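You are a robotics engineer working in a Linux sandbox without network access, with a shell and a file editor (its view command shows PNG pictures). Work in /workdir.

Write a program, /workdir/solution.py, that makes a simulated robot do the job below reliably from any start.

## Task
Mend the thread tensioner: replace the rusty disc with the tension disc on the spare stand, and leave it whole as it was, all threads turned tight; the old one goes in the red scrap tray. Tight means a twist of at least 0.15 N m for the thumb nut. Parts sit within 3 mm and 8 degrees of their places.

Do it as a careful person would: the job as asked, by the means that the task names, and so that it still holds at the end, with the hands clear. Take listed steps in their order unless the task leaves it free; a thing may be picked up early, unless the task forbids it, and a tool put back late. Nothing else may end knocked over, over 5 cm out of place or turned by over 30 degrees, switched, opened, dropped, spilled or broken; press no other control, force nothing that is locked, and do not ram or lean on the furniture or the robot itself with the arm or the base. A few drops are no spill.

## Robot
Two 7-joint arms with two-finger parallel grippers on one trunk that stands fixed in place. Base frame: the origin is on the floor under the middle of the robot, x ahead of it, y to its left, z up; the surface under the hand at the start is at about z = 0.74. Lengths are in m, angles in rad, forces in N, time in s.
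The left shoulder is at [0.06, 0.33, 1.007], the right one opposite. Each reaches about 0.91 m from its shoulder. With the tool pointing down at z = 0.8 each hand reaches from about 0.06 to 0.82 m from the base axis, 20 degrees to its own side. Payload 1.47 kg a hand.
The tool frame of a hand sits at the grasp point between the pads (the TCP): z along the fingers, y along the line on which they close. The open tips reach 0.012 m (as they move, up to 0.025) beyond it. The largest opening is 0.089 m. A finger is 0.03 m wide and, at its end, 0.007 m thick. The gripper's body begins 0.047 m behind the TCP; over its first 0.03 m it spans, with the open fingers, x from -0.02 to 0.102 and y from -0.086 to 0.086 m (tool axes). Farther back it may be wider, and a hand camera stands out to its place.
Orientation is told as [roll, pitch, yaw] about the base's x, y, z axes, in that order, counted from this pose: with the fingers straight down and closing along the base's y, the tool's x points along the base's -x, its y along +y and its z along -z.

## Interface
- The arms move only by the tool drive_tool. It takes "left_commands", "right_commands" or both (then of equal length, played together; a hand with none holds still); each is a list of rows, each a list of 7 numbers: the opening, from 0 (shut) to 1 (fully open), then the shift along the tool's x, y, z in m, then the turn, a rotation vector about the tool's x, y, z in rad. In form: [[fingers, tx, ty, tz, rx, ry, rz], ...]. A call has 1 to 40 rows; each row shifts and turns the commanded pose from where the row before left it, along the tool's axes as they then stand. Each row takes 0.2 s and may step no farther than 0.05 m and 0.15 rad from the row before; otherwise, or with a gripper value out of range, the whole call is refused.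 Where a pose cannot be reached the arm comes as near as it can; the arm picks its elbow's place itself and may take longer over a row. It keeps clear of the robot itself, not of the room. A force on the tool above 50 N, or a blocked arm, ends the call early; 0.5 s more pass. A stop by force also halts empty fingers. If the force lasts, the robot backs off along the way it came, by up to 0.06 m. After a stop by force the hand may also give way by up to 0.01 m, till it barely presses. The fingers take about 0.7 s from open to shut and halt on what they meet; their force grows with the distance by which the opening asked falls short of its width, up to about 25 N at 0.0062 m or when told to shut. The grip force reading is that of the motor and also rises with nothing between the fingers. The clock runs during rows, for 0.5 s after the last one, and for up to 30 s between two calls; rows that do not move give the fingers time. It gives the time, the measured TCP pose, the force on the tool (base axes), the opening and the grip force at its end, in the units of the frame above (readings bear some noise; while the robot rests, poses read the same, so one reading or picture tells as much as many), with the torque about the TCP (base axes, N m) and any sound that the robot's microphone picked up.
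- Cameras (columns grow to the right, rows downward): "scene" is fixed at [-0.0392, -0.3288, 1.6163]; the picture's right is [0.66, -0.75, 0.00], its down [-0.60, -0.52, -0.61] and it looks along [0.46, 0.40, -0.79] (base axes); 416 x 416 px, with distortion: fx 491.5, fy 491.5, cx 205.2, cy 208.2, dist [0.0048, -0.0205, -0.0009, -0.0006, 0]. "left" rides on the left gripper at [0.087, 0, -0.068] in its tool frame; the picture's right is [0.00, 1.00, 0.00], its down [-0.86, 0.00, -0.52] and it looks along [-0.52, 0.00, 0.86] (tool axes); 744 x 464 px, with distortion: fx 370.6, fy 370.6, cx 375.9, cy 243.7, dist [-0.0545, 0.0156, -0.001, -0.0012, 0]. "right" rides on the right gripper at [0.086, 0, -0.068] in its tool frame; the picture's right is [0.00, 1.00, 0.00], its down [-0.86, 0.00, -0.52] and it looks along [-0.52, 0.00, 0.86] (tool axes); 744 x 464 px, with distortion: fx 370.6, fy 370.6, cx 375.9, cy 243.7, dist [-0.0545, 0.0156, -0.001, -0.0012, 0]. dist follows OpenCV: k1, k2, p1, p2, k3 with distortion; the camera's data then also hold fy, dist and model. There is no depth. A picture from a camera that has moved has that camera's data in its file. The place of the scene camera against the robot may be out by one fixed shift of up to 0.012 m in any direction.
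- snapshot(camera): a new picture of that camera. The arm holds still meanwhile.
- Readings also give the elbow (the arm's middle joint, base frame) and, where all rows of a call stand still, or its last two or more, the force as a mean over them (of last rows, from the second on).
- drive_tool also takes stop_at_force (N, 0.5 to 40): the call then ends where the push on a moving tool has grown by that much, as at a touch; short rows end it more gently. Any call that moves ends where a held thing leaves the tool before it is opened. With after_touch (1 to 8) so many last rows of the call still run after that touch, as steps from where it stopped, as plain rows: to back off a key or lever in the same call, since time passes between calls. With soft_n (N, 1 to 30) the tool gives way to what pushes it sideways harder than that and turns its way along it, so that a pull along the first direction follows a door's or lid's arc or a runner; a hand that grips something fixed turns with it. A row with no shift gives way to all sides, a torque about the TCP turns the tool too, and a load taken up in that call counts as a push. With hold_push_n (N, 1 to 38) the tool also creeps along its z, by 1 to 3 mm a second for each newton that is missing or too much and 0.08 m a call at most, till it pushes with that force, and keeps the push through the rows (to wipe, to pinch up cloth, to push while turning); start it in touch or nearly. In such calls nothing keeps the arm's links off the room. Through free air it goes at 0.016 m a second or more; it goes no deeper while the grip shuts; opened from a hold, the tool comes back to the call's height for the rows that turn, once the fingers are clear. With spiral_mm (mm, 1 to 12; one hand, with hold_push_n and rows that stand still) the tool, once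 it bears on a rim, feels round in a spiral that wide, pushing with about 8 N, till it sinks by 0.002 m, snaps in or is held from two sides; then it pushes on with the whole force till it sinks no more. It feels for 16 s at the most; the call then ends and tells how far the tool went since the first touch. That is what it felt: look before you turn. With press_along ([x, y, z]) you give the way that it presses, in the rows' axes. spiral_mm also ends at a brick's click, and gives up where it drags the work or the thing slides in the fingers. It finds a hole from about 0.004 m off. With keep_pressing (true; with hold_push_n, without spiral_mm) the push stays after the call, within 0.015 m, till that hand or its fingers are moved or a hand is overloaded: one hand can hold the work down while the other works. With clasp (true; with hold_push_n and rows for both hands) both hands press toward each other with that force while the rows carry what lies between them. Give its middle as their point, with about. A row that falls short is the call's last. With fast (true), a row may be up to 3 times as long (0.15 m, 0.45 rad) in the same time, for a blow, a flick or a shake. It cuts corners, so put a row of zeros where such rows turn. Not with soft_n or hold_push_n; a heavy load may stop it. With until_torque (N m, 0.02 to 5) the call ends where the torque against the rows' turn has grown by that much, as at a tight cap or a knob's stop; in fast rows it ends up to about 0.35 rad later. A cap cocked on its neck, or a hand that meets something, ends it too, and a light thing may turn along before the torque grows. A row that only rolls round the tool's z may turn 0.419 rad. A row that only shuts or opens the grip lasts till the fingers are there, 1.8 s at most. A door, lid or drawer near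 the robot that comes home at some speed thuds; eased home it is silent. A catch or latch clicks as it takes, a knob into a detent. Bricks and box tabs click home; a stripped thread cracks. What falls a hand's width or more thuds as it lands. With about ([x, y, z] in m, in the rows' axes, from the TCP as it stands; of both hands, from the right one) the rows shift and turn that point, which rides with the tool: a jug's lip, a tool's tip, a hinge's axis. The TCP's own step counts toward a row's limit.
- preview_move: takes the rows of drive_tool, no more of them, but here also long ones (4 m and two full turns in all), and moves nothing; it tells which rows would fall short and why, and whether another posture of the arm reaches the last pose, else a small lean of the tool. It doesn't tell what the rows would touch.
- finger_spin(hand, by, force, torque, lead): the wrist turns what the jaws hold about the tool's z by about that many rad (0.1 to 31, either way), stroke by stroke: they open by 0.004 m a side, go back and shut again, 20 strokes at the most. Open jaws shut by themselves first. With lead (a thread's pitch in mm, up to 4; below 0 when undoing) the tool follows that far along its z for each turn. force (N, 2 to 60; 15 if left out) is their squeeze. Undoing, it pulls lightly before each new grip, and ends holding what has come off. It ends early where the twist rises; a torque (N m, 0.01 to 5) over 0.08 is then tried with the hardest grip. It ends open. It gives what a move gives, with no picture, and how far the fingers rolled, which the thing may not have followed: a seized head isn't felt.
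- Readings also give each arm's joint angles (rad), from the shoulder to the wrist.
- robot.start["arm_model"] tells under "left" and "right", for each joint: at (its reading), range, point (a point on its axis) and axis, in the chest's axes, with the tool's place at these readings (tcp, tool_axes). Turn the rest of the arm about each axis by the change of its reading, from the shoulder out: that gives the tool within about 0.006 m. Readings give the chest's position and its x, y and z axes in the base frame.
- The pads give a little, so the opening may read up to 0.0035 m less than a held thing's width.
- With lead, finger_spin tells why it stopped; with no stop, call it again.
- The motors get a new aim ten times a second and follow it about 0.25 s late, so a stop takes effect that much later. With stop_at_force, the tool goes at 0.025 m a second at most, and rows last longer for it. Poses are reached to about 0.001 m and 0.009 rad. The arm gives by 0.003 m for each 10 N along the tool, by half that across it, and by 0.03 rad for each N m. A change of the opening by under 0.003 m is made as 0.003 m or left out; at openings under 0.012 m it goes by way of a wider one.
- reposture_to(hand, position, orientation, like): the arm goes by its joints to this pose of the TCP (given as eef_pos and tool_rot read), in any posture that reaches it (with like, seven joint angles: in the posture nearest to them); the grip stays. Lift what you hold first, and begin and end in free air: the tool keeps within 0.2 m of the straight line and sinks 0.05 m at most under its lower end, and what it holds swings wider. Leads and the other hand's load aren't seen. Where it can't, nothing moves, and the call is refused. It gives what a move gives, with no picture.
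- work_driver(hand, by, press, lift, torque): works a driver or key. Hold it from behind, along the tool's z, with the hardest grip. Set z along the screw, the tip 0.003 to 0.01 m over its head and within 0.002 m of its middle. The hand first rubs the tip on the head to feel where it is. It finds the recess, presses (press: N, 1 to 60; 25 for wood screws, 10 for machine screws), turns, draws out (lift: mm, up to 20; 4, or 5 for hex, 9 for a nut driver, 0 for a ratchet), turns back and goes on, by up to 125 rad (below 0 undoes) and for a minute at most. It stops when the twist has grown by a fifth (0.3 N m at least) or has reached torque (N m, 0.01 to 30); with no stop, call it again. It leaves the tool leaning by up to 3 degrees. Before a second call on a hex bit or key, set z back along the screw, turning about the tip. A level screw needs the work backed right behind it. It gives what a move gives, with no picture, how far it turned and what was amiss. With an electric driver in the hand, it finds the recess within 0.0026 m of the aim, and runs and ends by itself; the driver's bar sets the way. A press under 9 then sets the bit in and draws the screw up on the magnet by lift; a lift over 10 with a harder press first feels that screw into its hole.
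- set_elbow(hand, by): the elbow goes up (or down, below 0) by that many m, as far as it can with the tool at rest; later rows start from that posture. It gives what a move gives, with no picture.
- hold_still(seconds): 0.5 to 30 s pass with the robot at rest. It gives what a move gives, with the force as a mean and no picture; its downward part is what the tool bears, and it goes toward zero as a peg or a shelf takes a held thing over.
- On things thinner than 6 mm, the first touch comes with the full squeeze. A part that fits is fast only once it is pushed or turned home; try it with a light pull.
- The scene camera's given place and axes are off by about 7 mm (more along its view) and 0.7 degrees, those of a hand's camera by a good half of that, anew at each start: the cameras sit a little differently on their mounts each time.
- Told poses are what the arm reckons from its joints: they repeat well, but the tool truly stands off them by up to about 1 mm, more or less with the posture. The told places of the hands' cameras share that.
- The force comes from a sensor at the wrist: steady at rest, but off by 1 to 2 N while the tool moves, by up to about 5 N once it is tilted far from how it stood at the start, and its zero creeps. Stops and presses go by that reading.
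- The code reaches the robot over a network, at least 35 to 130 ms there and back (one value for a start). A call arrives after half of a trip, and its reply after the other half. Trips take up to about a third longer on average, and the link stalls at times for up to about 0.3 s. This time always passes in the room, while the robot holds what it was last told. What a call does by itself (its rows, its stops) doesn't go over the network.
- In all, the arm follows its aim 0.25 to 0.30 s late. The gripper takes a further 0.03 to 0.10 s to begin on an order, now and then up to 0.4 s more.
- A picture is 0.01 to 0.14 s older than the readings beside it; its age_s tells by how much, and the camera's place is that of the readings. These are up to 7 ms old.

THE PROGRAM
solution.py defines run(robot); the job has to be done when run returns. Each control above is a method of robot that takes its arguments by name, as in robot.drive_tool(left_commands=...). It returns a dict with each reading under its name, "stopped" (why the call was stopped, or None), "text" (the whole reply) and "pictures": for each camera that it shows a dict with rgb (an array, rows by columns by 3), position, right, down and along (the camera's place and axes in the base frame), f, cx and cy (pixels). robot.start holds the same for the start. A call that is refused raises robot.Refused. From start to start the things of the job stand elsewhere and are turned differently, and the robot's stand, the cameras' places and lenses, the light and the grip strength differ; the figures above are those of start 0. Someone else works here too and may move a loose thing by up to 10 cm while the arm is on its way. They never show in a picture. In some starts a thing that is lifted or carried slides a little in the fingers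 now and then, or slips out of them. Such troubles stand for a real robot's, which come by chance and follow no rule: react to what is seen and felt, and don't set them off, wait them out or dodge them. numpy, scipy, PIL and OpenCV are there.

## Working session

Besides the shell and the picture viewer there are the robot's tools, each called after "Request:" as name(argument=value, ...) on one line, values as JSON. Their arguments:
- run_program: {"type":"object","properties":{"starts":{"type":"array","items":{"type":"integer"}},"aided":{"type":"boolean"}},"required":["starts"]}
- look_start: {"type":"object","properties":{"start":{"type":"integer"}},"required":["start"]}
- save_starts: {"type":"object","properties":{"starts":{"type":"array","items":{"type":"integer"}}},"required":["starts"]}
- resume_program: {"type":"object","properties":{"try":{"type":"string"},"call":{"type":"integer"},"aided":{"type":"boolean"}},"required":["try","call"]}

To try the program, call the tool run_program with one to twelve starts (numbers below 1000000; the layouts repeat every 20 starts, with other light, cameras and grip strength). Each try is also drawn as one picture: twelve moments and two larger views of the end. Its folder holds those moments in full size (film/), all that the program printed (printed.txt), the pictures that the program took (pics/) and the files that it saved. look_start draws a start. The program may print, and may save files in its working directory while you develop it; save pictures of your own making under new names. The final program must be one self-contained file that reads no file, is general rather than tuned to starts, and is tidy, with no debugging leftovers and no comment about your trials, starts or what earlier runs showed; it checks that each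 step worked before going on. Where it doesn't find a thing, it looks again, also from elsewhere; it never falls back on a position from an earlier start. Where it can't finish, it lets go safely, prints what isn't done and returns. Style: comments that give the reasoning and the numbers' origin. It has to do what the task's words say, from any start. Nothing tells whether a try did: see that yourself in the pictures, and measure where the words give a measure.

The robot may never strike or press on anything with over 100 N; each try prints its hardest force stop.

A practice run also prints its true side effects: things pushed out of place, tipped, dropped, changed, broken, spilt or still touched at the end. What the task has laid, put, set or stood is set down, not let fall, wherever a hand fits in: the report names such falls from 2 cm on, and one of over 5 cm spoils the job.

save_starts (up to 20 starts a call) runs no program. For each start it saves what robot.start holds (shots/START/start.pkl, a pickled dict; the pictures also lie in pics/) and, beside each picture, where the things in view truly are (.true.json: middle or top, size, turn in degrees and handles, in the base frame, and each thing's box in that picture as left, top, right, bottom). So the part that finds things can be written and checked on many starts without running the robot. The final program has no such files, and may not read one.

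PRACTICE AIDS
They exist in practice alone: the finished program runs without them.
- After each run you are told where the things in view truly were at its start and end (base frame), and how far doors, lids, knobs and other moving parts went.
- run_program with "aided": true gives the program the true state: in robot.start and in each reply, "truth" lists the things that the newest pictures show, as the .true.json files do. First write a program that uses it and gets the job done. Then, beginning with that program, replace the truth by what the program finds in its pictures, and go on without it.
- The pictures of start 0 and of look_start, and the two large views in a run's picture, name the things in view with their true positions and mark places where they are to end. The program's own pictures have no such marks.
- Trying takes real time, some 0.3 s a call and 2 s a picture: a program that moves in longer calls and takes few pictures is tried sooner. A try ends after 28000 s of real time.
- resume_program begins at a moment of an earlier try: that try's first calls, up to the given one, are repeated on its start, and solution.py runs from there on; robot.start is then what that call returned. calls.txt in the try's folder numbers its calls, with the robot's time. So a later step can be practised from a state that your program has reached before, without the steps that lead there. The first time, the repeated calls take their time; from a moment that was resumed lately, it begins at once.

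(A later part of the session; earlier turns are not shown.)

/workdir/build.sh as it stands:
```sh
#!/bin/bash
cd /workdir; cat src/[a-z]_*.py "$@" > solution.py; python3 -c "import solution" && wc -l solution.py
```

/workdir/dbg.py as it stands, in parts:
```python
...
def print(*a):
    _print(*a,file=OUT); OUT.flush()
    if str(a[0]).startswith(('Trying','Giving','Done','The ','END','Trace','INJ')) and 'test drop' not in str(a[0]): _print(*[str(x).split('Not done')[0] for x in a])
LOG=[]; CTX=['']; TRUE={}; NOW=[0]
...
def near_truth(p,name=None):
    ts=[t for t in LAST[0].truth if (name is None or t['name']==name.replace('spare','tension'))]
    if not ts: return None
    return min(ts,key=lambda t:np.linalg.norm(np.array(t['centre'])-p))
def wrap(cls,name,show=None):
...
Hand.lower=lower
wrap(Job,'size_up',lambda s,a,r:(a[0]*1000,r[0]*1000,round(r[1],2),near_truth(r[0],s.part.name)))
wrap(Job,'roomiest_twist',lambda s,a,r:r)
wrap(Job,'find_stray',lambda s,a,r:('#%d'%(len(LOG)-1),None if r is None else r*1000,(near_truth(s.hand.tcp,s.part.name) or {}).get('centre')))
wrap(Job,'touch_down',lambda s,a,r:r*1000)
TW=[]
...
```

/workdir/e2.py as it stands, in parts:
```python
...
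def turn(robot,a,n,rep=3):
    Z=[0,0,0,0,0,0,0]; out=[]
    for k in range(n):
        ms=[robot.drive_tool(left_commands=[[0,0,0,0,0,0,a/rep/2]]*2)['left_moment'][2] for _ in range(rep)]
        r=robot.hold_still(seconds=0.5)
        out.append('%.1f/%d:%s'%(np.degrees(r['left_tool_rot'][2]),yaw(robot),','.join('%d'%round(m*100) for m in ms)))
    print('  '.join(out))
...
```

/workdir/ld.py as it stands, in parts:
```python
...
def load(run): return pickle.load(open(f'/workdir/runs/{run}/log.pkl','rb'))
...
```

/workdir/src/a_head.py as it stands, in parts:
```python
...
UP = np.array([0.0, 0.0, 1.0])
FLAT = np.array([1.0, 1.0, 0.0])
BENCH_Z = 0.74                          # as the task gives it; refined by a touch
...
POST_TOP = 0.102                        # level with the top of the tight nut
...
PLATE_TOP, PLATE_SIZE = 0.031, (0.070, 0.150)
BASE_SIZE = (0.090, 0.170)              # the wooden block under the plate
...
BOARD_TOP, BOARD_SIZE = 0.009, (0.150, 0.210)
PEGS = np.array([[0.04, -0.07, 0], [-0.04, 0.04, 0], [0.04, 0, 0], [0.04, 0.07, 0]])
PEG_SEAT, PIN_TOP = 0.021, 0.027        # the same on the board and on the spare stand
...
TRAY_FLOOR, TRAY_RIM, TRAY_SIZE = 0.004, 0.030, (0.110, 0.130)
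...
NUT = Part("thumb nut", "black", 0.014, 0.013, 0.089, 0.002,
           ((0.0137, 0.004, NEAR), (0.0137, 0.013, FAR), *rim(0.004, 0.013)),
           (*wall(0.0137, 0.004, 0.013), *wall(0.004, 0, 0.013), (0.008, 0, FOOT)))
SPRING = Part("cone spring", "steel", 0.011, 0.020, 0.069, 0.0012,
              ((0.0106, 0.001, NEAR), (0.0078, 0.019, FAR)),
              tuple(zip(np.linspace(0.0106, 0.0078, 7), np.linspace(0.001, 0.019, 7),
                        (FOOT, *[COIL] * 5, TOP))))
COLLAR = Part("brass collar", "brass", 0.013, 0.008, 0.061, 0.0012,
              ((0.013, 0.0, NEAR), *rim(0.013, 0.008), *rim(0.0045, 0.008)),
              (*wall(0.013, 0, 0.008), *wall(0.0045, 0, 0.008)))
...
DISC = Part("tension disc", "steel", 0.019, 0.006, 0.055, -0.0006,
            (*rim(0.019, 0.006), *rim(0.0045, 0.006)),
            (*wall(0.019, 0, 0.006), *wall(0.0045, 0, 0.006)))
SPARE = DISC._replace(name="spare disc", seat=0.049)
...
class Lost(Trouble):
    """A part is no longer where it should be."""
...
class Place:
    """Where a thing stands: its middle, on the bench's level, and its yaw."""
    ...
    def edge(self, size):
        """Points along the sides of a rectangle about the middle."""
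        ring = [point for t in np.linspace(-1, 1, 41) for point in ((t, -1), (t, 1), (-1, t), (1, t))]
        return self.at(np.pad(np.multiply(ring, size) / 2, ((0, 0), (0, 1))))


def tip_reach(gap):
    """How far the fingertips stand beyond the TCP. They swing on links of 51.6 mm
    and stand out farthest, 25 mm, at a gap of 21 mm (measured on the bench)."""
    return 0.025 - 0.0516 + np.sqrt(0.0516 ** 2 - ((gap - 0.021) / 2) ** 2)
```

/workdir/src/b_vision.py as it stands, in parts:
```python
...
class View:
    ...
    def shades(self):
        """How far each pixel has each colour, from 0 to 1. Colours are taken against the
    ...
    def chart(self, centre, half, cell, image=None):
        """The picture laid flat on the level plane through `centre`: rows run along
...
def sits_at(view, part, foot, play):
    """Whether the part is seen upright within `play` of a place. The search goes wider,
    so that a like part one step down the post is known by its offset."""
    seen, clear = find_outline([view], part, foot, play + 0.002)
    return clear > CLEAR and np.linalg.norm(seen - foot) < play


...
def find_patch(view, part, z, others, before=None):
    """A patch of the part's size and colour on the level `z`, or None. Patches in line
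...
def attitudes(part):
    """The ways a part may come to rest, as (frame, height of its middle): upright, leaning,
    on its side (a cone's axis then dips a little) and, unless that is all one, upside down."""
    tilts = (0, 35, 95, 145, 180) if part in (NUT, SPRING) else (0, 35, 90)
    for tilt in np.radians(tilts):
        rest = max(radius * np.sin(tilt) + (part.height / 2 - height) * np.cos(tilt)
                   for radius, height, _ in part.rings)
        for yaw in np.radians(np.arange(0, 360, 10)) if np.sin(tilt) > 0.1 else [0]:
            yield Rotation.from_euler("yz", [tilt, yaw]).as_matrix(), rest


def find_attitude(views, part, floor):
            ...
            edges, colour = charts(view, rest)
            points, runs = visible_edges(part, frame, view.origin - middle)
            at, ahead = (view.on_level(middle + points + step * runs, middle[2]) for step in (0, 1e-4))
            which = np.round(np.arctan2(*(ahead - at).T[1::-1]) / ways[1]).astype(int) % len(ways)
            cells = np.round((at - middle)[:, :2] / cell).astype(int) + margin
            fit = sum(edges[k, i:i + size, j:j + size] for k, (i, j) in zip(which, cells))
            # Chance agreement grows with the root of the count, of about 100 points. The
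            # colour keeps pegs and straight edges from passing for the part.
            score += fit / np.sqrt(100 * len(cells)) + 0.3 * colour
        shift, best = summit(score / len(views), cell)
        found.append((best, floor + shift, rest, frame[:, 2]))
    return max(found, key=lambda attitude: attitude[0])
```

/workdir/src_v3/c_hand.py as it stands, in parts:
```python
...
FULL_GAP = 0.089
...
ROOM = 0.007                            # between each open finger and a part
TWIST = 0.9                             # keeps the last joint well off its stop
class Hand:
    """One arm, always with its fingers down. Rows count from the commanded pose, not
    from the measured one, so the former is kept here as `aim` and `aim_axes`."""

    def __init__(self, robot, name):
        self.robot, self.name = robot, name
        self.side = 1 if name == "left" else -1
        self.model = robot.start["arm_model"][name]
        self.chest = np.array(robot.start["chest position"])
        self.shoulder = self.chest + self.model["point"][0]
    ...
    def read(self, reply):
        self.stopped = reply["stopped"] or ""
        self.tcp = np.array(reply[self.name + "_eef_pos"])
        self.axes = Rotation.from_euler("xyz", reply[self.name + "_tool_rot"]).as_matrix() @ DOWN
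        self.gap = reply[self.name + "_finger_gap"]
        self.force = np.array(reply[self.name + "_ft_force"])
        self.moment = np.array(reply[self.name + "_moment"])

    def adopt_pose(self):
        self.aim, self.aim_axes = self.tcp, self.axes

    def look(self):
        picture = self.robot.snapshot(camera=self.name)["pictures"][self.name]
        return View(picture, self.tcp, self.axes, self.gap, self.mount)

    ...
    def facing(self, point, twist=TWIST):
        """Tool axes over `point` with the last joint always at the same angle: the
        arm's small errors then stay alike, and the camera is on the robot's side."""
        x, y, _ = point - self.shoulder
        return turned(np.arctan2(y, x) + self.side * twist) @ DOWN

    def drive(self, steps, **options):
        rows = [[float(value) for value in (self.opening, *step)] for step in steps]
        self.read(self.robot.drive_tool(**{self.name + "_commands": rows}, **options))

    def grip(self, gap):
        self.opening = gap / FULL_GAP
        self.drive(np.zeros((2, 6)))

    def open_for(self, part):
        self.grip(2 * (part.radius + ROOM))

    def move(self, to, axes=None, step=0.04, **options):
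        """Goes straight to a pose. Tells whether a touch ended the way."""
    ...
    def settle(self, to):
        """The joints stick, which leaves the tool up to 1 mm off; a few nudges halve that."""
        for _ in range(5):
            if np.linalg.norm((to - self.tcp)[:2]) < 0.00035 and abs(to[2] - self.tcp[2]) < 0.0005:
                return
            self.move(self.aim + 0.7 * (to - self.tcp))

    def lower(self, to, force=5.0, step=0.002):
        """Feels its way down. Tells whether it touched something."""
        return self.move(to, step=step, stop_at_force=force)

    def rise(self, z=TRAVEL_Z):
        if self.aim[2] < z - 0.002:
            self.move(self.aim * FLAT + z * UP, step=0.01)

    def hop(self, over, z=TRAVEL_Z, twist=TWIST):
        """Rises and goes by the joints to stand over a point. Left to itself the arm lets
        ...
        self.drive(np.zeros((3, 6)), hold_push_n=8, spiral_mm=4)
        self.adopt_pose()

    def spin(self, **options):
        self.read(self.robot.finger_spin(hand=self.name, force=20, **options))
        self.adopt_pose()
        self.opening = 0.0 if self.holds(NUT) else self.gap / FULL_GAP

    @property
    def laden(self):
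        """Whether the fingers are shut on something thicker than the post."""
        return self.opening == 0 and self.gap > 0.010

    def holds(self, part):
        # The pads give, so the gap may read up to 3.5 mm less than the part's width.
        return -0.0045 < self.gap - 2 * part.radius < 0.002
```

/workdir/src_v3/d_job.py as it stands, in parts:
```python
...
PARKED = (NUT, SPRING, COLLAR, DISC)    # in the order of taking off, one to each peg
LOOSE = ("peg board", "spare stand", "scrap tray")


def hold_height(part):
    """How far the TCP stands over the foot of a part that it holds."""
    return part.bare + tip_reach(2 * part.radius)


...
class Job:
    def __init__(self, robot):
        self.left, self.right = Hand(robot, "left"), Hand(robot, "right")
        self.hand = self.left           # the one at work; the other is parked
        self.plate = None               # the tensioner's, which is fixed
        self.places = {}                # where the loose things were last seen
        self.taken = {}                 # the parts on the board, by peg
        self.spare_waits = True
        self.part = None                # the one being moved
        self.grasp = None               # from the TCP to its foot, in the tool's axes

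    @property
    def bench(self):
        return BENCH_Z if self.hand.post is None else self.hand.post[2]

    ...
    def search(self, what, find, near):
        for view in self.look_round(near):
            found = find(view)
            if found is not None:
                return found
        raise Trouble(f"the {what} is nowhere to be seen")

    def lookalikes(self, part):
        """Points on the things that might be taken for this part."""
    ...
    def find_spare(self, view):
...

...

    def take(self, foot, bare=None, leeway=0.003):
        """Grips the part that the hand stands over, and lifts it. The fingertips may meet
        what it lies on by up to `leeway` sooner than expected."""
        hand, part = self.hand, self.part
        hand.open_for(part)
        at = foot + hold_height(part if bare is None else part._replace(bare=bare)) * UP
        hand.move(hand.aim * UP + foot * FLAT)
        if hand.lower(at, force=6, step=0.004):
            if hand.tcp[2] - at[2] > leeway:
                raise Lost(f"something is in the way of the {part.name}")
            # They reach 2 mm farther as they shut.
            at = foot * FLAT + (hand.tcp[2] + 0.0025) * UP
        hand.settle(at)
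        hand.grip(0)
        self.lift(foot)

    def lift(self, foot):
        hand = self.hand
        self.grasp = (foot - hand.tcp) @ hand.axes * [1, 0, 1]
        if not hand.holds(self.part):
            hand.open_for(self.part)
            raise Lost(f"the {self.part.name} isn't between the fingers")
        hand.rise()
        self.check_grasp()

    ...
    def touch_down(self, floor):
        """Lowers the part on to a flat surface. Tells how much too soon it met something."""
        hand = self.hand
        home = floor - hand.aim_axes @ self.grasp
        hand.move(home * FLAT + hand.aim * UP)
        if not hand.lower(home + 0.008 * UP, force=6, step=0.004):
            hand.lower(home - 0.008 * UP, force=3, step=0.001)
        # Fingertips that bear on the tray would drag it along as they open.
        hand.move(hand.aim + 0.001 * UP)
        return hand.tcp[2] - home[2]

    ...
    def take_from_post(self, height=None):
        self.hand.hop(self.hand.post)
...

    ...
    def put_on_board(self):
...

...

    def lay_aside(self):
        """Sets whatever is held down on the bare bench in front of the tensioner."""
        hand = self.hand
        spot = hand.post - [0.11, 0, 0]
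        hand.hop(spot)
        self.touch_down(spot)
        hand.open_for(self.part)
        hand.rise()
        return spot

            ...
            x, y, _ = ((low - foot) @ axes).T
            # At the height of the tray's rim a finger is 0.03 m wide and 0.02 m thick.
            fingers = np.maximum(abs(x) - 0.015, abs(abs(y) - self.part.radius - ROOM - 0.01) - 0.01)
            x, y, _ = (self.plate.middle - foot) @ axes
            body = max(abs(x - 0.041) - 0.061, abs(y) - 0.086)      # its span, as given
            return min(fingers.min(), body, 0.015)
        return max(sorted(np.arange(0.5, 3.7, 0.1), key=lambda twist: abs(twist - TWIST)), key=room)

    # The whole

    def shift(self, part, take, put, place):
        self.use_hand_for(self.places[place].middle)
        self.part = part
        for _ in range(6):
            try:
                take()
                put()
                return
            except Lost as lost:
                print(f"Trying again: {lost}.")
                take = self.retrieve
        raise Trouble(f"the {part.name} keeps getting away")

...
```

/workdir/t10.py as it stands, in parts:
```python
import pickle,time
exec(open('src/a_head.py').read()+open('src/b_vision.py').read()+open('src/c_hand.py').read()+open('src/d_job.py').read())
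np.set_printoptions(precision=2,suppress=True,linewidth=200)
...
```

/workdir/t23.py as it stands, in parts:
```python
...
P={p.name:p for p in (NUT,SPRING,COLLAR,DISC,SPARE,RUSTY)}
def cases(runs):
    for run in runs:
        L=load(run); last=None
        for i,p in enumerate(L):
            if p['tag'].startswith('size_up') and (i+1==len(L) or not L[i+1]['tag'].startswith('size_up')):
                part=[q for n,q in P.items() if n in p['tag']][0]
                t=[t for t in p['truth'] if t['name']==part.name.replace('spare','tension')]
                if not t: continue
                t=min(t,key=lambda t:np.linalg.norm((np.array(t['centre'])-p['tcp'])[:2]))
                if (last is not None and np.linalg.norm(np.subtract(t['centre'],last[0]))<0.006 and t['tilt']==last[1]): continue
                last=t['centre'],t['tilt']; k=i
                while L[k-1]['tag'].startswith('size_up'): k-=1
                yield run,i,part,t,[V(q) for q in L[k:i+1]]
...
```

```bash
cd /workdir && python3 - <<'E'
b=open('src/b_vision.py').read()
b=b.replace('''    """The ways a part may come to rest, as (frame, height of its middle): upright, leaning,
    on its side (a cone's axis then dips a little) and, unless that is all one, upside down."""
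    tilts = (0, 35, 95, 145, 180) if part in (NUT, SPRING) else (0, 35, 90)
    for tilt in np.radians(tilts):
''','''    """The ways a part may come to rest, as (frame, height of its middle). The flat parts
    may lean on an edge, the cone's axis dips as it lies, and the rest have no wrong side."""
    tilts = {NUT: (0, 35, 90, 145, 180), SPRING: (0, 99, 180)}.get(part, (0, 35, 90))
    for tilt in np.radians(tilts):
''')
b=b.replace("score += fit / np.sqrt(100 * len(cells)) + 0.3 * colour","score += fit / np.sqrt(100 * len(cells)) * np.minimum(colour / 0.35, 1)")
open('src/b_vision.py','w').write(b)

c=open('src/c_hand.py').read()
c=c.replace('''    def drive(self, steps, **options):''','''    def twist_toward(self, point, way):
        """The twist that puts the camera on the side `way` of a point, as far as the last
        joint allows."""
        x, y, _ = way @ self.facing(point, 0)
        return np.clip(-self.side * np.arctan2(y, x) % (2 * np.pi), 0.25, 2 * np.pi - 0.25)

    def drive(self, steps, **options):''')
c=c.replace('"""One arm, always with its fingers down.','"""One arm, mostly with its fingers down.')
open('src/c_hand.py','w').write(c)

d=open('src/d_job.py').read()
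i=d.index("    def take(self, foot"); j=d.index("    def lift(self, foot)")
d=d[:i]+'''    def take(self, foot, bare=None):
        """Grips the upright part that the hand stands over, and lifts it."""
        hand, part = self.hand, self.part
        hand.open_for(part)
        self.close_at(foot + hold_height(part if bare is None else part._replace(bare=bare)) * UP)
        self.lift(foot)

    def close_at(self, tcp):
        """Brings the open fingers down and shuts them. They may meet what the part lies
        on a little early: sight gives its level to 4 mm."""
        hand = self.hand
        hand.move(tcp * FLAT + hand.aim * UP)
        if hand.lower(tcp, force=6, step=0.004):
            if hand.tcp[2] - tcp[2] > 0.004:
                raise Lost(f"something is in the way of the {self.part.name}")
            # The tips reach 2 mm farther as they shut.
            tcp = tcp * FLAT + (hand.tcp[2] + 0.0025) * UP
        hand.settle(tcp)
        hand.grip(0)

'''+d[j:]
d=d.replace("hand.lower(home - 0.008 * UP, force=3, step=0.001)","hand.lower(home - 0.02 * UP, force=3, step=0.001)")
i=d.index("    def lay_aside(self)"); j=d.index("    # The whole")
d=d[:i]+'''    @property
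    def aside(self):
        """Bare bench between the tensioner and the board, in front of both, and far enough
        from the post for the gripper's body to turn."""
        return self.hand.post + [-0.12, 0.09, 0]

    def lay_aside(self, clearance=0.0, tilt=0.0):
        """Sets down what is held, with the point `grasp` about `clearance` over the bench.
        For a tilt the camera goes up, and the wrist swings out in front of the board."""
        hand = self.hand
        camera_side = np.array([0.3, -hand.side, 0])
        hand.hop(self.aside, twist=hand.twist_toward(self.aside, camera_side) if tilt else TWIST)
        hand.move(hand.aim, hand.aim_axes @ Rotation.from_euler("y", tilt).as_matrix())
        self.touch_down(self.aside + clearance * UP)
        hand.grip(hand.gap + 0.02)
        hand.rise()
        return self.aside

    def retrieve(self):
        """Takes the part up afresh, wherever it has got to."""
        hand, part = self.hand, self.part
        self.taken = {peg: other for peg, other in self.taken.items() if other is not part}
        hand.rest()
        if hand.laden:
            return self.pick_up(self.lay_aside())
        lost_at = hand.tcp
        hand.open_for(part)
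        hand.hop(hand.post)
        view = hand.look()
        for height in np.arange(part.seat, POST_TOP, 0.002):
            if sits_at(view, part, hand.post + height * UP, 0.002):
                return self.take_from_post(height)
        hand.grip(FULL_GAP)
        return self.pick_up(self.search(part.name, self.find_stray, lost_at))

    def find_stray(self, view):
        before = min(self.hand.first_views, key=lambda old: np.linalg.norm(old.origin - view.origin))
        level = self.bench + BOARD_TOP + self.part.height
        patch = find_patch(view, self.part, level, self.lookalikes(self.part), before)
        # Back on its stand, the spare disc is no news.
        stand = self.find_spare(view) if patch is None and self.part is SPARE else None
        return stand.middle if stand else patch

    def pick_up(self, near):
        """Takes a loose part. One that is tipped or hemmed in is first moved into the open,
        and there turned by quarters till it is upright."""
        hand, part = self.hand, self.part
        for _ in range(6):
            views = self.look_from_two_sides(near)
            foot, rest, axis = self.size_up(views, near)
            if axis[2] < 0.99 and np.linalg.norm(foot - self.aside) < 0.02:
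                # With the camera on the side of its top, the tilt brings the top up. Held
                # off the fingers' middle, it then meets the bench before they do.
                hand.hop(foot, twist=hand.twist_toward(foot, axis) if axis[2] > -0.99 else TWIST)
                self.grab(foot, rest, 0.006)
                near = self.lay_aside(part.radius, QUARTER)
                continue
            twist, step = self.roomiest_grip(views, foot)
            self.tried.append((foot, twist))
            hand.hop(foot, twist=twist)
            if axis[2] > 0.99 and step == 0:
                return self.take(foot, bare=max(part.bare, TIP_CLEARANCE))
            self.grab(foot, rest, step)
            near = self.lay_aside(rest)
        raise Lost(f"the {part.name} won't stand upright")

    def look_from_two_sides(self, near):
        self.hand.grip(FULL_GAP)
        views = []
        for twist in (0.5, 0.5 + np.pi / 2):
            self.hand.hop(near, twist=twist)
            views.append(self.hand.look())
        return views

    def size_up(self, views, near):
        """How the part lies, and on which of the known levels: the views agree on one only."""
        in_tray = np.linalg.norm((near - self.places["scrap tray"].middle)[:2]) < max(TRAY_SIZE) / 2
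        levels = self.bench + np.array([TRAY_FLOOR if in_tray else 0, BOARD_TOP, PEG_SEAT, PLATE_TOP])
        score, *attitude = max((find_attitude(views, self.part, near * FLAT + z * UP) for z in levels),
                               key=lambda found: found[0])
        if score < 0.15:                # half of what a lying spring, the faintest, gets
            raise Lost(f"the {self.part.name} has rolled away")
        return attitude

    def roomiest_grip(self, views, foot):
        """The twist of the wrist and the step along the fingers' width that keep the fingers
        farthest from pegs, edges and other parts, and the gripper's body from the post."""
        board, stand, tray = (self.places[name] for name in LOOSE)
        peg = Place(np.zeros(3)).edge((0.016, 0.016))
        low = np.vstack([board.edge(BOARD_SIZE), tray.edge(TRAY_SIZE), self.plate.edge(BASE_SIZE),
                         *(middle + peg for middle in (*board.at(PEGS), stand.middle, self.plate.middle)),
                         find_clutter(views, foot, self.part.radius + 0.008)])
        def room(grip):
            twist, step = grip
            axes = self.hand.facing(foot, twist)
            x, y, _ = ((low - foot) @ axes).T
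            # At the height of the tray's rim a finger is 0.03 m wide and 0.02 m thick.
            fingers = np.maximum(abs(x - step) - 0.015, abs(abs(y) - self.part.radius - ROOM - 0.01) - 0.01)
            x, y, _ = (self.plate.middle - foot) @ axes
            body = max(abs(x - step - 0.041) - 0.061, abs(y) - 0.086) - NUT.radius   # as given
            repeats = sum(np.linalg.norm(at - foot) < 0.015 and abs(np.sin(twist - other)) < 0.25
                          for at, other in self.tried)
            return min(fingers.min(), body, 0.005) - 0.005 * repeats
        # Of equals the first wins: centred, and with the gripper's slim side to the leaflet.
        return max(((twist, step) for step in (0, 0.004, -0.004, 0.008, -0.008)
                    for twist in np.arange(0.5, 3.7, 0.1)), key=room)

    def grab(self, foot, rest, step):
        """Lifts the part as it lies, with the tips 7 mm below its middle or on the floor."""
        hand, part = self.hand, self.part
        hand.grip(np.hypot(2 * part.radius, part.height) + 2 * ROOM)
        tips = foot + max(rest - 0.007, TIP_CLEARANCE) * UP + step * hand.aim_axes[:, 0]
        self.close_at(tips + tip_reach(2 * part.radius) * UP)
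        self.grasp = (foot + rest * UP - hand.tcp) @ hand.axes
        if hand.gap < part.height / 2:
            raise Lost(f"the {part.name} isn't between the fingers")
        hand.rise()

'''+d[j:]
d=d.replace('''LOOSE = ("peg board", "spare stand", "scrap tray")
''','''LOOSE = ("peg board", "spare stand", "scrap tray")
TIP_CLEARANCE = 0.0005                  # over a floor, as the fingers shut
QUARTER = np.radians(80)                # topples the nut (69), yet the wrist clears the bench
''')
d=d.replace('''        self.grasp = None               # from the TCP to its foot, in the tool's axes
''','''        self.grasp = None               # from the TCP to its foot, in the tool's axes
        self.tried = []                 # the places and twists of grips at it while loose
''')
d=d.replace("        self.part = part\n        for _ in range(6):","        self.part, self.tried = part, []\n        for _ in range(8):")
open('src/d_job.py','w').write(d)

b=open('src/b_vision.py').read()
b+='''
def find_clutter(views, foot, beyond):
    """Points of a floor, farther than `beyond` from `foot`, that steel, paper, brass or
    black covers in all the views."""
    cell, half = 0.002, 0.06
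    covered = np.min([view.chart(foot, half, cell, sum(view.shades[colour] for colour in
                                                       ("steel", "black", "brass")))
                      for view in views], axis=0)
    offsets = np.pad(np.argwhere(covered > 0.6) * cell - half, ((0, 0), (0, 1)))
    return foot + offsets[np.linalg.norm(offsets, axis=1) > beyond]

'''
open('src/b_vision.py','w').write(b)

g=open('dbg.py').read()
g=g.replace("wrap(Job,'size_up',lambda s,a,r:(a[0]*1000,r[0]*1000,round(r[1],2),near_truth(r[0],s.part.name)))\nwrap(Job,'roomiest_twist',lambda s,a,r:r)",
"""_fa=find_attitude; SC=[]
def find_attitude(*a):
    r=_fa(*a); SC.append(round(float(r[0]),2)); return r
def su(s,a,r):
    t=near_truth(r[0],s.part.name); sc=SC[-4:]
    return ('#%d'%(len(LOG)-1),(r[0]-s.hand.post)*1000,'tilt %.0f yaw %.0f'%(np.degrees(np.arccos(np.clip(r[2][2],-1,1))),np.degrees(np.arctan2(r[2][1],r[2][0]))),sc,t and ((r[0]+r[1]*UP-t['centre'])*1000,t['tilt']))
wrap(Job,'size_up',su)
wrap(Job,'look_from_two_sides',False)
wrap(Job,'grab',lambda s,a,r:(s.grasp*1000,s.hand.gap))
wrap(Job,'roomiest_grip',lambda s,a,r:np.multiply(r,[1,1000]))""")
g=g.replace("wrap(Job,'touch_down',lambda s,a,r:r*1000)","wrap(Job,'touch_down',lambda s,a,r:(r*1000,np.array(s.hand.reply[s.hand.name+'_joint angles']),s.hand.reply[s.hand.name+'_elbow'],(s.hand.tcp[2]-s.bench)*1000))")
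open('dbg.py','w').write(g)
t=open('t23.py').read().replace("p['tag'].startswith('size_up')","p['tag'].startswith(TAGS)").replace("['tag'].startswith('size_up')","['tag'].startswith(TAGS)").replace("def cases","TAGS=('size_up','look_from')\ndef cases"); open('t23.py','w').write(t)
E
python3 t25.py 017_start0 017_start10 017_start16 017_start18 017_start5 017_start8 018_start103 018_start104 018_start105; grep -n "snapshot\|reposture" runs/018_start101/calls.txt | sed -n '1,3p'; grep -n "t=" runs/018_start101/dbg.txt | head -8; sed -n 1,3p runs/018_start101/calls.txt
```

```text
start0 26 thumb nut 0 -> 0  0.57 (0.00) [-0.36 -0.4   0.9 ] 1.7s
start0 38 cone spring 98 -> 99  0.40 (0.03) [ 0.06 -0.24  0.51] 0.7s
start0 41 cone spring 98 -> 99  0.37 (0.00) [-1.13 -0.75  0.51] 0.8s
start0 44 cone spring 98 -> 99  0.38 (0.00) [-0.34  0.13  0.51] 0.8s
start10 25 thumb nut 90 -> 90  0.23 (0.00) [8.99 4.34 0.1 ] 1.8s
start10 29 thumb nut 180 -> 180  0.54 (0.00) [-0.19  0.13  0.9 ] 1.8s
start16 25 thumb nut 0 -> 0  0.56 (0.00) [ 1.51 -0.03  0.9 ] 1.6s
start16 36 cone spring 98 -> 99  0.30 (0.00) [0.51 4.63 0.51] 0.7s
start16 44 cone spring 98 -> 99  0.34 (0.00) [0.24 3.64 0.51] 0.7s
start18 25 thumb nut 0 -> 0  0.56 (0.00) [0.9  0.36 0.9 ] 1.7s
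start18 36 cone spring 98 -> 99  0.36 (0.00) [1.78 0.17 0.51] 0.7s
start5 26 thumb nut 45 -> 35  0.45 (0.00) [ 0.16  0.13 -1.69] 1.6s
start5 30 thumb nut 0 -> 0  0.55 (0.00) [ 0.59 -0.22  0.9 ] 1.6s
start5 34 thumb nut 0 -> 0  0.56 (0.00) [0.47 0.39 0.9 ] 1.7s
start5 46 cone spring 98 -> 99  0.28 (0.00) [-0.03  0.38  0.51] 0.7s
start5 49 cone spring 98 -> 99  0.37 (0.00) [1.21 0.74 0.51] 0.7s
start8 25 thumb nut 0 -> 0  0.55 (0.00) [0.42 0.68 0.9 ] 1.7s
start8 36 cone spring 180 -> 180  0.56 (0.00) [-0.1  -0.18 -0.6 ] 0.8s
start103 41 tension disc 0 -> 0  0.68 (0.06) [0.19 0.81 0.4 ] 1.1s
start103 57 tension disc 0 -> 0  0.69 (0.00) [-0.14  0.62  0.4 ] 1.0s
start103 88 cone spring 0 -> 0  0.50 (0.00) [-0.37  0.6  -0.6 ] 0.8s
start103 100 thumb nut 180 -> 180  0.61 (0.00) [0.05 0.38 0.9 ] 1.8s
start104 31 cone spring 0 -> 0  0.50 (0.00) [ 0.89  0.08 -0.6 ] 0.8s
start105 28 cone spring 0 -> 0  0.48 (0.00) [ 0.82 -0.11 -0.6 ] 0.8s
start105 70 cone spring 0 -> 0  0.44 (0.00) [ 0.6   0.09 -0.6 ] 0.7s
start105 73 cone spring 0 -> 0  0.48 (0.00) [-0.4   0.17 -0.6 ] 0.8s
1:1 2.4 s reposture_to
2:2 3.9 s reposture_to
3:3 4.1 s snapshot
7:take_from_post thumb nut  t=79
14:put_on_board thumb nut  t=277
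22:take_from_post cone spring  t=298
25:put_on_board cone spring  t=309
33:take_from_post brass collar  t=326
36:put_on_board brass collar  t=339
44:take_from_post tension disc  t=360
47:put_on_board tension disc  t=373
1 2.4 s reposture_to
2 3.9 s reposture_to
3 4.1 s snapshot
```

```bash
cd /workdir && cat > inj2.py <<'E'


# ======== drop-and-recover loop (development only) ========
import random
COUNT={NUT:3,SPRING:3,COLLAR:1,DISC:1}
def drop(job,r):
    h=job.hand; tilt=r.choice([0,r.uniform(0.5,1.3)])
    at=h.post+[r.uniform(-0.06,0.05),r.uniform(0.1,0.33),0]
    h.hop(at,z=BENCH_Z+(0.15 if not tilt else 0.11),twist=r.uniform(1.2,2.4) if tilt else TWIST)
    if tilt: h.move(h.aim,h.aim_axes@Rotation.from_euler('y',tilt).as_matrix())
    v=r.uniform(0,0.02); d=np.r_[(np.array([0,r.choice([-1,1]),0])*v)@h.aim_axes,0,0,0]; g=(h.gap+0.006)/FULL_GAP
    rows=[[0,*d],[0,*d],[g,*d],[g,*d],[g,*d*0]]
    h.read(h.robot.drive_tool(**{h.name+'_commands':[[float(x) for x in row] for row in rows]}))
    h.opening=g; h.adopt_pose(); h.rest()
    h.hop(h.tcp-[0.04,0,0],z=BENCH_Z+0.28); h.look()
    t=near_truth(h.tcp*FLAT+BENCH_Z*UP,job.part.name)
    print('INJ',job.part.name,None if t is None else (((np.array(t['centre'])-job.plate.middle)*1000).round().astype(int).tolist(),t['tilt']),'t=%.0f'%NOW[0])
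def steps(self):
    r=random.Random(int(self.left.tcp[0]*1e7)+SEED)
    def put():
        if left[self.part]:
            left[self.part]-=1; self.hand.look(); t=near_truth(self.hand.tcp,self.part.name)
            if t and t['tilt']>8: print('INJ held with tilt',t['tilt'])
            drop(self,r); self.tried=[]
            self.shift(self.part,self.retrieve,put,'peg board')
        else: self.put_on_board()
    left=dict(COUNT)
    return [('prep',self.prepare,())]+[(p.name,self.shift,(p,self.take_from_post,put,'peg board')) for p in COUNT]
Job.steps=steps
SEED=0
E
./build.sh dbg.py inj2.py
```

```text
1264 solution.py
```

Request:
run_program(starts=[101,102,104], aided=true)

```text
start 101: the program ran to its end; ended at 1773 s after 886 calls; force stops 0; side effects: none; picture: runs/019_start101/film.png
truly, at the start (base frame, m): tension disc middle [0.603, 0.053, 0.764], turned -104.0 degrees; tension disc middle [0.58, 0.21, 0.798], turned -90.0 degrees; brass collar middle [0.58, 0.21, 0.805], turned -90.0 degrees; cone spring middle [0.58, 0.21, 0.819], turned -90.0 degrees; thumb nut middle [0.58, 0.21, 0.835], turned -90.0 degrees; rusty disc middle [0.58, 0.21, 0.792], turned -90.0 degrees; red scrap tray top [0.515, -0.128, 0.744], turned -118.0 degrees; scrap tray middle [0.515, -0.128, 0.755], turned -118.0 degrees; spare stand middle [0.594, 0.056, 0.754], turned -104.0 degrees; peg board middle [0.58, 0.46, 0.754], turned -90.0 degrees
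truly, at the end (base frame, m): tension disc middle [0.603, 0.053, 0.764], turned -104.0 degrees; tension disc middle [0.621, 0.53, 0.764], turned -118.0 degrees; brass collar middle [0.621, 0.46, 0.765], turned -78.0 degrees; cone spring middle [0.539, 0.5, 0.771], turned -88.0 degrees; thumb nut middle [0.621, 0.39, 0.767], turned 70.0 degrees; rusty disc middle [0.58, 0.21, 0.792], turned -90.0 degrees; red scrap tray top [0.515, -0.128, 0.744], turned -118.0 degrees; peg board middle [0.58, 0.46, 0.754], turned -90.0 degrees
INJ thumb nut ([2, 165, 15], 0) t=273
INJ thumb nut None t=367
Trying again: the thumb nut isn't between the fingers.
INJ thumb nut ([19, 306, 15], 0) t=542
INJ cone spring ([-17, 224, 19], 0) t=619
Trying again: something is in the way of the cone spring.
Trying again: something is in the way of the cone spring.
INJ cone spring ([-44, 401, 10], 180) t=720
Trying again: the cone spring won't stand upright.
Trying again: the cone spring isn't between the fingers.
INJ cone spring ([-80, 93, 9], 98) t=1372
INJ brass collar ([-53, 333, 13], 0) t=1543
INJ tension disc ([-25, 340, 12], 180) t=1672
Done: the spare disc is fitted, the nut is tight and the rusty disc is in the tray.
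END t=1772 pics=152

start 102: the program ran to its end; ended at 391 s after 138 calls; force stops 0; side effects: none; picture: runs/019_start102/film.png
truly, at the start (base frame, m): tension disc middle [0.538, -0.086, 0.764], turned -59.0 degrees; tension disc middle [0.43, 0.11, 0.798], turned -90.0 degrees; brass collar middle [0.43, 0.11, 0.805], turned -90.0 degrees; cone spring middle [0.43, 0.11, 0.819], turned -90.0 degrees; thumb nut middle [0.43, 0.11, 0.835], turned -90.0 degrees; rusty disc middle [0.43, 0.11, 0.792], turned -90.0 degrees; red scrap tray top [0.353, -0.123, 0.744], turned -121.0 degrees; scrap tray middle [0.353, -0.123, 0.755], turned -121.0 degrees; spare stand middle [0.53, -0.091, 0.754], turned -59.0 degrees; peg board middle [0.43, 0.36, 0.754], turned -90.0 degrees; leaflet middle [0.721, 0.153, 0.873], turned -89.0 degrees
truly, at the end (base frame, m): tension disc middle [0.538, -0.086, 0.764], turned -59.0 degrees; tension disc middle [0.43, 0.11, 0.798], turned -90.0 degrees; brass collar middle [0.43, 0.11, 0.805], turned -90.0 degrees; cone spring middle [0.43, 0.11, 0.819], turned -90.0 degrees; thumb nut middle [0.291, 0.231, 0.746], turned -65.0 degrees; rusty disc middle [0.43, 0.11, 0.792], turned -90.0 degrees; red scrap tray top [0.353, -0.123, 0.744], turned -121.0 degrees; peg board middle [0.43, 0.36, 0.754], turned -90.0 degrees; scrap tray middle [0.353, -0.123, 0.755], turned -121.0 degrees; spare stand middle [0.53, -0.091, 0.754], turned -59.0 degrees; leaflet middle [0.721, 0.153, 0.873], turned -89.0 degrees
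INJ thumb nut ([-27, 159, 15], 180) t=284
Giving up: the left arm fell short of its way (). 
The left hand couldn't leave: the left arm fell short of its way ().
END t=391 pics=30

start 104: the program ran to its end; ended at 396 s after 161 calls; force stops 0; side effects: tn nut on the floor; picture: runs/019_start104/film.png
truly, at the start (base frame, m): tension disc middle [0.451, 0.016, 0.764], turned -90.0 degrees; tension disc middle [0.48, 0.16, 0.798], turned -90.0 degrees; brass collar middle [0.48, 0.16, 0.805], turned -90.0 degrees; cone spring middle [0.48, 0.16, 0.819], turned -90.0 degrees; thumb nut middle [0.48, 0.16, 0.835], turned -90.0 degrees; rusty disc middle [0.48, 0.16, 0.792], turned -90.0 degrees; red scrap tray top [0.366, -0.149, 0.744], turned -97.0 degrees; scrap tray middle [0.366, -0.149, 0.755], turned -97.0 degrees; peg board middle [0.48, 0.41, 0.754], turned -90.0 degrees; spare stand middle [0.441, 0.016, 0.754], turned -90.0 degrees; leaflet middle [0.731, 0.219, 0.873], turned -89.0 degrees
truly, at the end (base frame, m): tension disc middle [0.451, 0.016, 0.764], turned -90.0 degrees; tension disc middle [0.48, 0.16, 0.798], turned -90.0 degrees; brass collar middle [0.48, 0.16, 0.805], turned -90.0 degrees; cone spring middle [0.48, 0.16, 0.819], turned -90.0 degrees; rusty disc middle [0.48, 0.16, 0.792], turned -90.0 degrees; red scrap tray top [0.366, -0.149, 0.744], turned -97.0 degrees; peg board middle [0.473, 0.418, 0.754], turned -91.0 degrees
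INJ thumb nut ([16, 172, 15], 0) t=278
INJ thumb nut ([355, 738, -726], 90) t=371
Giving up: the thumb nut is nowhere to be seen. 
END t=396 pics=42
```

```bash
cd /workdir && cat > flt.sh <<'E'
#!/bin/bash
grep -v "outline\|  pin \|check_grasp\|!! retrieve\|!! take_\|lower False" runs/$1/dbg.txt | sed 's/array//g; s/np.float64//g; s/  */ /g; s/thumb nut/nut/g; s/cone spring/spring/g' | cut -c1-200
E
chmod +x flt.sh; ./flt.sh 019_start101 | sed -n '12,150p'; ./flt.sh 019_start102 | tail -16; ./flt.sh 019_start104 | tail -14
```

```text
INJ nut ([2, 165, 15], 0) t=273
retrieve nut t=273
 find_stray nut ('#24', ([580.6, 373.1, 762.3]), [0.582, 0.374, 0.755])
 size_up nut ('#26', ([ 2.4, 164.6, 9. ]), 'tilt 0 yaw 0', [0.28, 0.52, 0.25, 0.19], (([ 0.4, -0.5, 0.8]), 0))
 roomiest_grip nut [ 3.1 -8. ]
 grab nut (([ 8.1, -0.1, 19. ]), 0.0276)
 lay_aside nut t=306
 lower True [ 0.3 0.1 20.2] [ 0.1 0.5 -0.2]
 touch_down nut ((0.9000847158000536), ([ 0.1, 0.2, -0. , 2.5, -0. , 0.5, -2.3]), [0.1669, 0.3231, 1.2851], (26.420391922470365))
 size_up nut ('#28', ([-119.9, 90.6, 0. ]), 'tilt 0 yaw 0', [0.59, 0.3, 0.23, 0.21], (([ 0.2, -0.5, 0.8]), 0))
 roomiest_grip nut [0.5 0. ]
INJ nut None t=367
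retrieve nut t=367
 find_stray nut ('#33', ([588.3, 446.8, 762.3]), None)
 size_up nut ('#35', ([ 11.1, 239.3, 9. ]), 'tilt 180 yaw 0', [0.29, 0.53, 0.27, 0.21], None)
 roomiest_grip nut [0.5 0. ]
 grab nut (([-0.7, -0.1, 18.8]), 0.028)
 lay_aside nut t=404
 lower True [ 0.6 -0.1 20. ] [ 0. 0.9 -0.1]
 touch_down nut ((0.9998291644133239), ([ 0.1, 0.2, -0. , 2.5, -0. , 0.5, -2.2]), [0.1629, 0.322, 1.2859], (26.320391922470264))
 size_up nut ('#37', ([-120.4, 90.8, 0. ]), 'tilt 180 yaw 0', [0.58, 0.35, 0.25, 0.23], (([-0.4, -0.3, 0.8]), 180))
 grab nut (([-6.2, 1. , 18.8]), 0.028)
 lay_aside nut t=454
 lower True [-0.1 -0.5 8. ] [ 0.8 1.7 -0.7]
 touch_down nut ((17.04013564000395), ([-0.2, 0.7, -0.4, 2.3, 1.4, 1.7, -3. ]), [0.274, 0.3932, 1.2041], (40.420391922470266))
 size_up nut ('#39', ([-130.4, 110.9, 21. ]), 'tilt 0 yaw 0', [0.15, 0.14, 0.2, 0.19], (([ 3.7, -10.3, 21.8]), 0))
 roomiest_grip nut [0.5 0. ]
 !! take nut Lost the nut isn't between the fingers
Trying again: the nut isn't between the fingers.
retrieve nut t=494
 find_stray nut ('#41', ([441.8, 328.2, 762.3]), [0.446, 0.33, 0.746])
 size_up nut ('#43', ([-134.4, 121.1, 0. ]), 'tilt 0 yaw 0', [0.52, 0.31, 0.24, 0.2], (([-0.3, -0. , 0.8]), 0))
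 roomiest_grip nut [0.5 0. ]
INJ nut ([19, 306, 15], 0) t=542
retrieve nut t=542
 find_stray nut ('#48', ([598.2, 515.2, 762.3]), [0.599, 0.515, 0.755])
 size_up nut ('#50', ([ 20. , 305.5, 9. ]), 'tilt 0 yaw 0', [0.28, 0.52, 0.24, 0.2], (([ 1.1, -0.6, 0.8]), 0))
 roomiest_grip nut [0.5 0. ]
put_on_board nut t=576
 #52 pin [-2. -1.1] 0.90
 #53 pin [-0. 0.1] 0.89
 lower True [0.8 0.2 4.3] [-0.3 1.3 -0.2]
take_from_post spring t=595
 HEARD ['heard: thud'] 616.0
INJ spring ([-17, 224, 19], 0) t=619
retrieve spring t=619
 find_stray spring ('#60', ([554.7, 429.7, 769.3]), [0.563, 0.433, 0.759])
 size_up spring ('#62', ([-18.2, 222.7, 0. ]), 'tilt 180 yaw 0', [0.51, 0.48, 0.33, 0.23], (([-1.2, -1.4, -9.7]), 0))
 roomiest_grip spring [0.5 0. ]
 lower True [ 0.2 -0. 5.1] [-0.9 1.4 0.9]
 !! grab spring Lost something is in the way of the spring
Trying again: something is in the way of the spring.
retrieve spring t=646
 find_stray spring ('#64', ([552.5, 426.9, 769.3]), [0.563, 0.433, 0.759])
 size_up spring ('#66', ([-18. , 222.9, 0. ]), 'tilt 180 yaw 0', [0.52, 0.48, 0.32, 0.25], (([-1. , -1.2, -9.7]), 0))
 roomiest_grip spring [0.8 0. ]
 lower True [0.1 0.1 5.2] [-0.7 1.5 0.2]
 !! grab spring Lost something is in the way of the spring
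Trying again: something is in the way of the spring.
retrieve spring t=675
 find_stray spring ('#68', ([554.1, 428.3, 769.3]), [0.563, 0.433, 0.759])
 size_up spring ('#70', ([-17.5, 224.4, 9. ]), 'tilt 0 yaw 0', [0.5, 0.5, 0.33, 0.24], (([-0.4, 0.3, -0.7]), 0))
 roomiest_grip spring [1.1 0. ]
 HEARD ['heard: thud'] 715.9
INJ spring ([-44, 401, 10], 180) t=720
retrieve spring t=720
 find_stray spring ('#75', ([530.9, 598.8, 769.3]), [0.536, 0.61, 0.75])
 size_up spring ('#77', ([-43.6, 401.6, 9. ]), 'tilt 180 yaw 0', [0.32, 0.37, 0.24, 0.22], (([0.5, 0.5, 8.3]), 180))
 roomiest_grip spring [0.5 0. ]
 grab spring (([ 0.1, 0.1, 18.6]), 0.0217)
 lay_aside spring t=752
 lower True [ 0.4 -0.1 29. ] [-0.6 1.6 0. ]
 touch_down spring ((9.900229037739905), ([ 0.1, 0.1, -0. , 2.5, 0. , 0.5, -2.2]), [0.155, 0.3219, 1.289], (37.52039192247037))
 size_up spring ('#79', ([-120.5, 88.6, 0. ]), 'tilt 180 yaw 0', [0.47, 0.46, 0.28, 0.24], (([-0.4, -0.5, -0.7]), 180))
 grab spring (([-6.2, 0.1, 17.5]), 0.0217)
 lay_aside spring t=793
 lower True [ 0.3 -0.9 11.4] [0. 1. 1.6]
 touch_down spring ((20.341953076212004), ([-0.2, 0.7, -0.4, 2.3, 1.4, 1.7, -3. ]), [0.2741, 0.3931, 1.2038], (40.52039192247037))
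 size_up spring ('#81', ([-139., 93., 0.]), 'tilt 99 yaw -50', [0.32, 0.32, 0.24, 0.19], (([ 0. , -0.1, 0.4]), 98))
 grab spring (([-5.9, 0. , 18.1]), 0.0199)
 lay_aside spring t=836
 lower True [-0.7 -0.4 11.3] [1.4 1.9 0.9]
 touch_down spring ((20.411698067164473), ([-0.2, 0.7, -0.4, 2.3, 1.4, 1.7, -3. ]), [0.276, 0.3909, 1.2029], (40.32039192247028))
 size_up spring ('#83', ([-130.4, 111.6, 0. ]), 'tilt 180 yaw 0', [0.28, 0.27, 0.19, 0.16], (([-1.3, -4.5, 0.3]), 98))
 roomiest_grip spring [0.5 0. ]
 grab spring (([-0.1, 0.1, 17.7]), 0.0199)
 lay_aside spring t=878
 lower True [-0. 0.5 20. ] [-0.2 1.4 0.3]
 touch_down spring ((0.8001069251619697), ([ 0.1, 0.2, 0. , 2.5, -0. , 0.5, -2.2]), [0.163, 0.3231, 1.286], (27.520391922470356))
 size_up spring ('#85', ([-117.4, 91.3, 0. ]), 'tilt 99 yaw 140', [0.32, 0.26, 0.24, 0.18], (([-0.4, 0.2, 0.4]), 98))
 grab spring (([-6.1, 0. , 18.5]), 0.0196)
 lay_aside spring t=928
 lower True [-0.5 -0.7 11.8] [ 0.9 2. -0.3]
 touch_down spring ((20.782896061115164), ([-0.2, 0.7, -0.4, 2.3, 1.4, 1.7, -3. ]), [0.275, 0.3918, 1.2029], (41.02039192247031))
 size_up spring ('#87', ([-126.8, 110.6, 0. ]), 'tilt 99 yaw 110', [0.26, 0.23, 0.18, 0.16], (([ 3.2, -6.5, 0.4]), 98))
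 roomiest_grip spring [0.8 0. ]
 grab spring (([ 0.3, -0.1, 19. ]), 0.0199)
 lay_aside spring t=978
 lower True [ 0.1 0.1 20. ] [-0.4 1.3 0.5]
 touch_down spring ((1.299174050517049), ([ 0.1, 0.2, 0. , 2.5, 0. , 0.5, -2.2]), [0.1619, 0.323, 1.287], (29.42039192247037))
Trying again: the spring won't stand upright.
retrieve spring t=997
 find_stray spring ('#89', ([451.3, 298.2, 769.3]), [0.459, 0.298, 0.749])
 size_up spring ('#91', ([-121.1, 89.7, 0. ]), 'tilt 99 yaw 140', [0.33, 0.28, 0.23, 0.17], (([-0. , 0.6, 0.4]), 98))
 grab spring (([-6.2, -0.5, 17.6]), 0.0199)
 lay_aside spring t=1036
 lower True [ 0. -0.3 11.9] [ 0.8 2.2 -0.3]
 touch_down spring ((20.68712715314036), ([-0.2, 0.7, -0.4, 2.3, 1.4, 1.7, -3. ]), [0.274, 0.3939, 1.2041], (40.820391922470336))
 size_up spring ('#93', ([-129.1, 110. , 0. ]), 'tilt 99 yaw 120', [0.28, 0.28, 0.19, 0.17], (([-0. , -5.1, 0.4]), 98))
 roomiest_grip spring [1.1 0. ]
 grab spring (([ 0.1, -0.2, 18.4]), 0.0269)
 lay_aside spring t=1086
 lower True [ 0.2 0.1 20.1] [0. 1.1 0.4]
 touch_down spring ((0.9996074336023897), ([ 0.1, 0.2, -0.1, 2.5, 0. , 0.5, -2.3]), [0.1609, 0.3189, 1.287], (28.520391922470356))
 size_up spring ('#95', ([-117. , 93.4, 0. ]), 'tilt 99 yaw 90', [0.31, 0.26, 0.16, 0.16], (([ 1.1, -0.7, 0.4]), 98))
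 grab spring (([-6.1, -0.1, 18. ]), 0.0199)
 lay_aside spring t=1131
 lower True [ 0.4 -0.8 11.7] [ 0.9 1.9 -0.5]
 touch_down spring ((20.916941349164553), ([-0.2, 0.7, -0.4, 2.3, 1.4, 1.7, -3. ]), [0.2749, 0.3909, 1.204], (41.02039192247031))
 size_up spring ('#97', ([-129.5, 96.6, 0. ]), 'tilt 180 yaw 0', [0.43, 0.4, 0.3, 0.2], (([-0.4, -2.5, -0.7]), 0))
 grab spring (([-5.5, 0. , 17.9]), 0.0192)
 lay_aside spring t=1181
 lower True [ 0.4 -0.8 12.5] [ 1. 2. -0.7]
 touch_down spring ((21.49241417942005), ([-0.2, 0.7, -0.4, 2.3, 1.4, 1.7, -3. ]), [0.275, 0.3912, 1.2039], (41.02039192247031))
 size_up spring ('#99', ([-139.3, 71.1, 31. ]), 'tilt 180 yaw 0', [0.07, 0.09, 0.17, 0.18], (([ 10.7, -15. , 31.3]), 98))
 roomiest_grip spring [0.5 0. ]
 !! grab spring Lost the spring isn't between the fingers
Trying again: the spring isn't between the fingers.
retrieve spring t=1224
 find_stray spring ('#101', ([424.3, 289.3, 769.3]), [0.43, 0.295, 0.749])
 size_up spring ('#103', ([-149.8, 86.1, 0. ]), 'tilt 99 yaw 90', [0.32, 0.29, 0.19, 0.17], (([ 0.2, -0. , 0.4]), 98))
 roomiest_grip spring [0.5 0. ]
 grab spring (([ 0.1, 0.4, 18.1]), 0.0199)
 lay_aside spring t=1265
 lower True [ 0.1 -0.4 19.9] [-0.5 1.8 0.1]
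 touch_down spring ((0.7006770483353186), ([ 0.1, 0.2, -0. , 2.5, 0. , 0.5, -2.3]), [0.162, 0.3199, 1.286], (27.920391922470312))
 size_up spring ('#105', ([-123.6, 86.5, 0. ]), 'tilt 99 yaw 130', [0.29, 0.25, 0.2, 0.17], (([-0.5, 0.4, 0.4]), 98))
 grab spring (([-6. , 0.8, 18.4]), 0.0196)
 lay_aside spring t=1315
 find_stray nut ('#25', ([399.4, 269.9, 762.6]), [0.403, 0.268, 0.755])
 size_up nut ('#27', ([-26.4, 157.9, 9. ]), 'tilt 180 yaw 0', [0.32, 0.53, 0.26, 0.22], (([0.2, 0.3, 1.1]), 180))
 roomiest_grip nut [3.3 0. ]
 grab nut (([ 0.2, -0.2, 19. ]), 0.0281)
 lay_aside nut t=318
 lower True [ 0.1 0.1 20. ] [-0.3 -0.1 0. ]
 touch_down nut ((1.100452295395682), ([ 0.5, -0.1, -0. , 2.9, -0. , 0.4, -2.2]), [0.0679, 0.327, 1.3051], (26.620391922470233))
 size_up nut ('#29', ([-119.1, 90.2, 0. ]), 'tilt 180 yaw 0', [0.57, 0.36, 0.25, 0.22], (([ 0.4, -0.5, 1.1]), 180))
 grab nut (([-5.8, -0.4, 18.2]), 0.0281)
 lay_aside nut t=368
 lower True [-0.1 -0.5 7.8] [-5.3 4.5 -1.1]
 touch_down nut ((16.33088529781679), ([-1.6, 0.7, 0.8, 2.8, 1. , 0.8, -3.1]), [0.104, 0.549, 1.204], (39.220391922470284))
 !! lay_aside nut Trouble the left arm fell short of its way ()
Giving up: the left arm fell short of its way (). Not done: nut; spring; brass collar; tension disc.
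The left hand couldn't leave: the left arm fell short of its way ().
END t=391 pics=30
 roomiest_grip nut [0.5 0. ]
 HEARD ['heard: thud, thud'] 366.8
INJ nut ([355, 738, -726], 90) t=371
retrieve nut t=371
 find_stray nut ('#34', None, [0.835, 0.897, 0.014])
 find_stray nut ('#35', None, [0.835, 0.897, 0.014])
 find_stray nut ('#36', None, [0.835, 0.897, 0.014])
 find_stray nut ('#37', None, [0.835, 0.897, 0.014])
 find_stray nut ('#38', None, [0.835, 0.897, 0.014])
 find_stray nut ('#39', None, [0.835, 0.897, 0.014])
 find_stray nut ('#40', None, [0.835, 0.897, 0.014])
 find_stray nut ('#41', None, [0.835, 0.897, 0.014])
Giving up: the nut is nowhere to be seen. Not done: nut; spring; brass collar; tension disc.
END t=396 pics=42
```

```bash
cd /workdir && python3 - <<'E'
import pickle,numpy as np,cv2,glob
s=pickle.load(open(sorted(glob.glob('shots/*/start.pkl'))[0],'rb'))
m=s['arm_model']['left']; print(np.round(m['range'],2)); print(np.round(m['point'],3)); print(np.round(m['tcp'],3))
ims=[cv2.resize(cv2.imread(sorted(glob.glob(f'shots/{k}/pics/*scene.png'))[0]),(300,300)) for k in (0,1,2,3,7,9,14,15)]
cv2.imwrite('pics/a.png',np.vstack([np.hstack(ims[:4]),np.hstack(ims[4:])]))
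E
```

```text
[[-3.05  3.05]
 [-2.02  2.06]
 [-3.05  3.05]
 [-0.05  3.16]
 [-3.05  3.05]
 [-1.66  3.11]
 [-3.05  3.05]]
[[ 0.06   0.33   0.   ]
 [ 0.06   0.33   0.   ]
 [-0.044  0.459  0.242]
 [-0.006  0.436  0.27 ]
 [ 0.274  0.247  0.365]
 [ 0.274  0.247  0.365]
 [ 0.335  0.202  0.268]]
[0.335 0.202 0.118]
```

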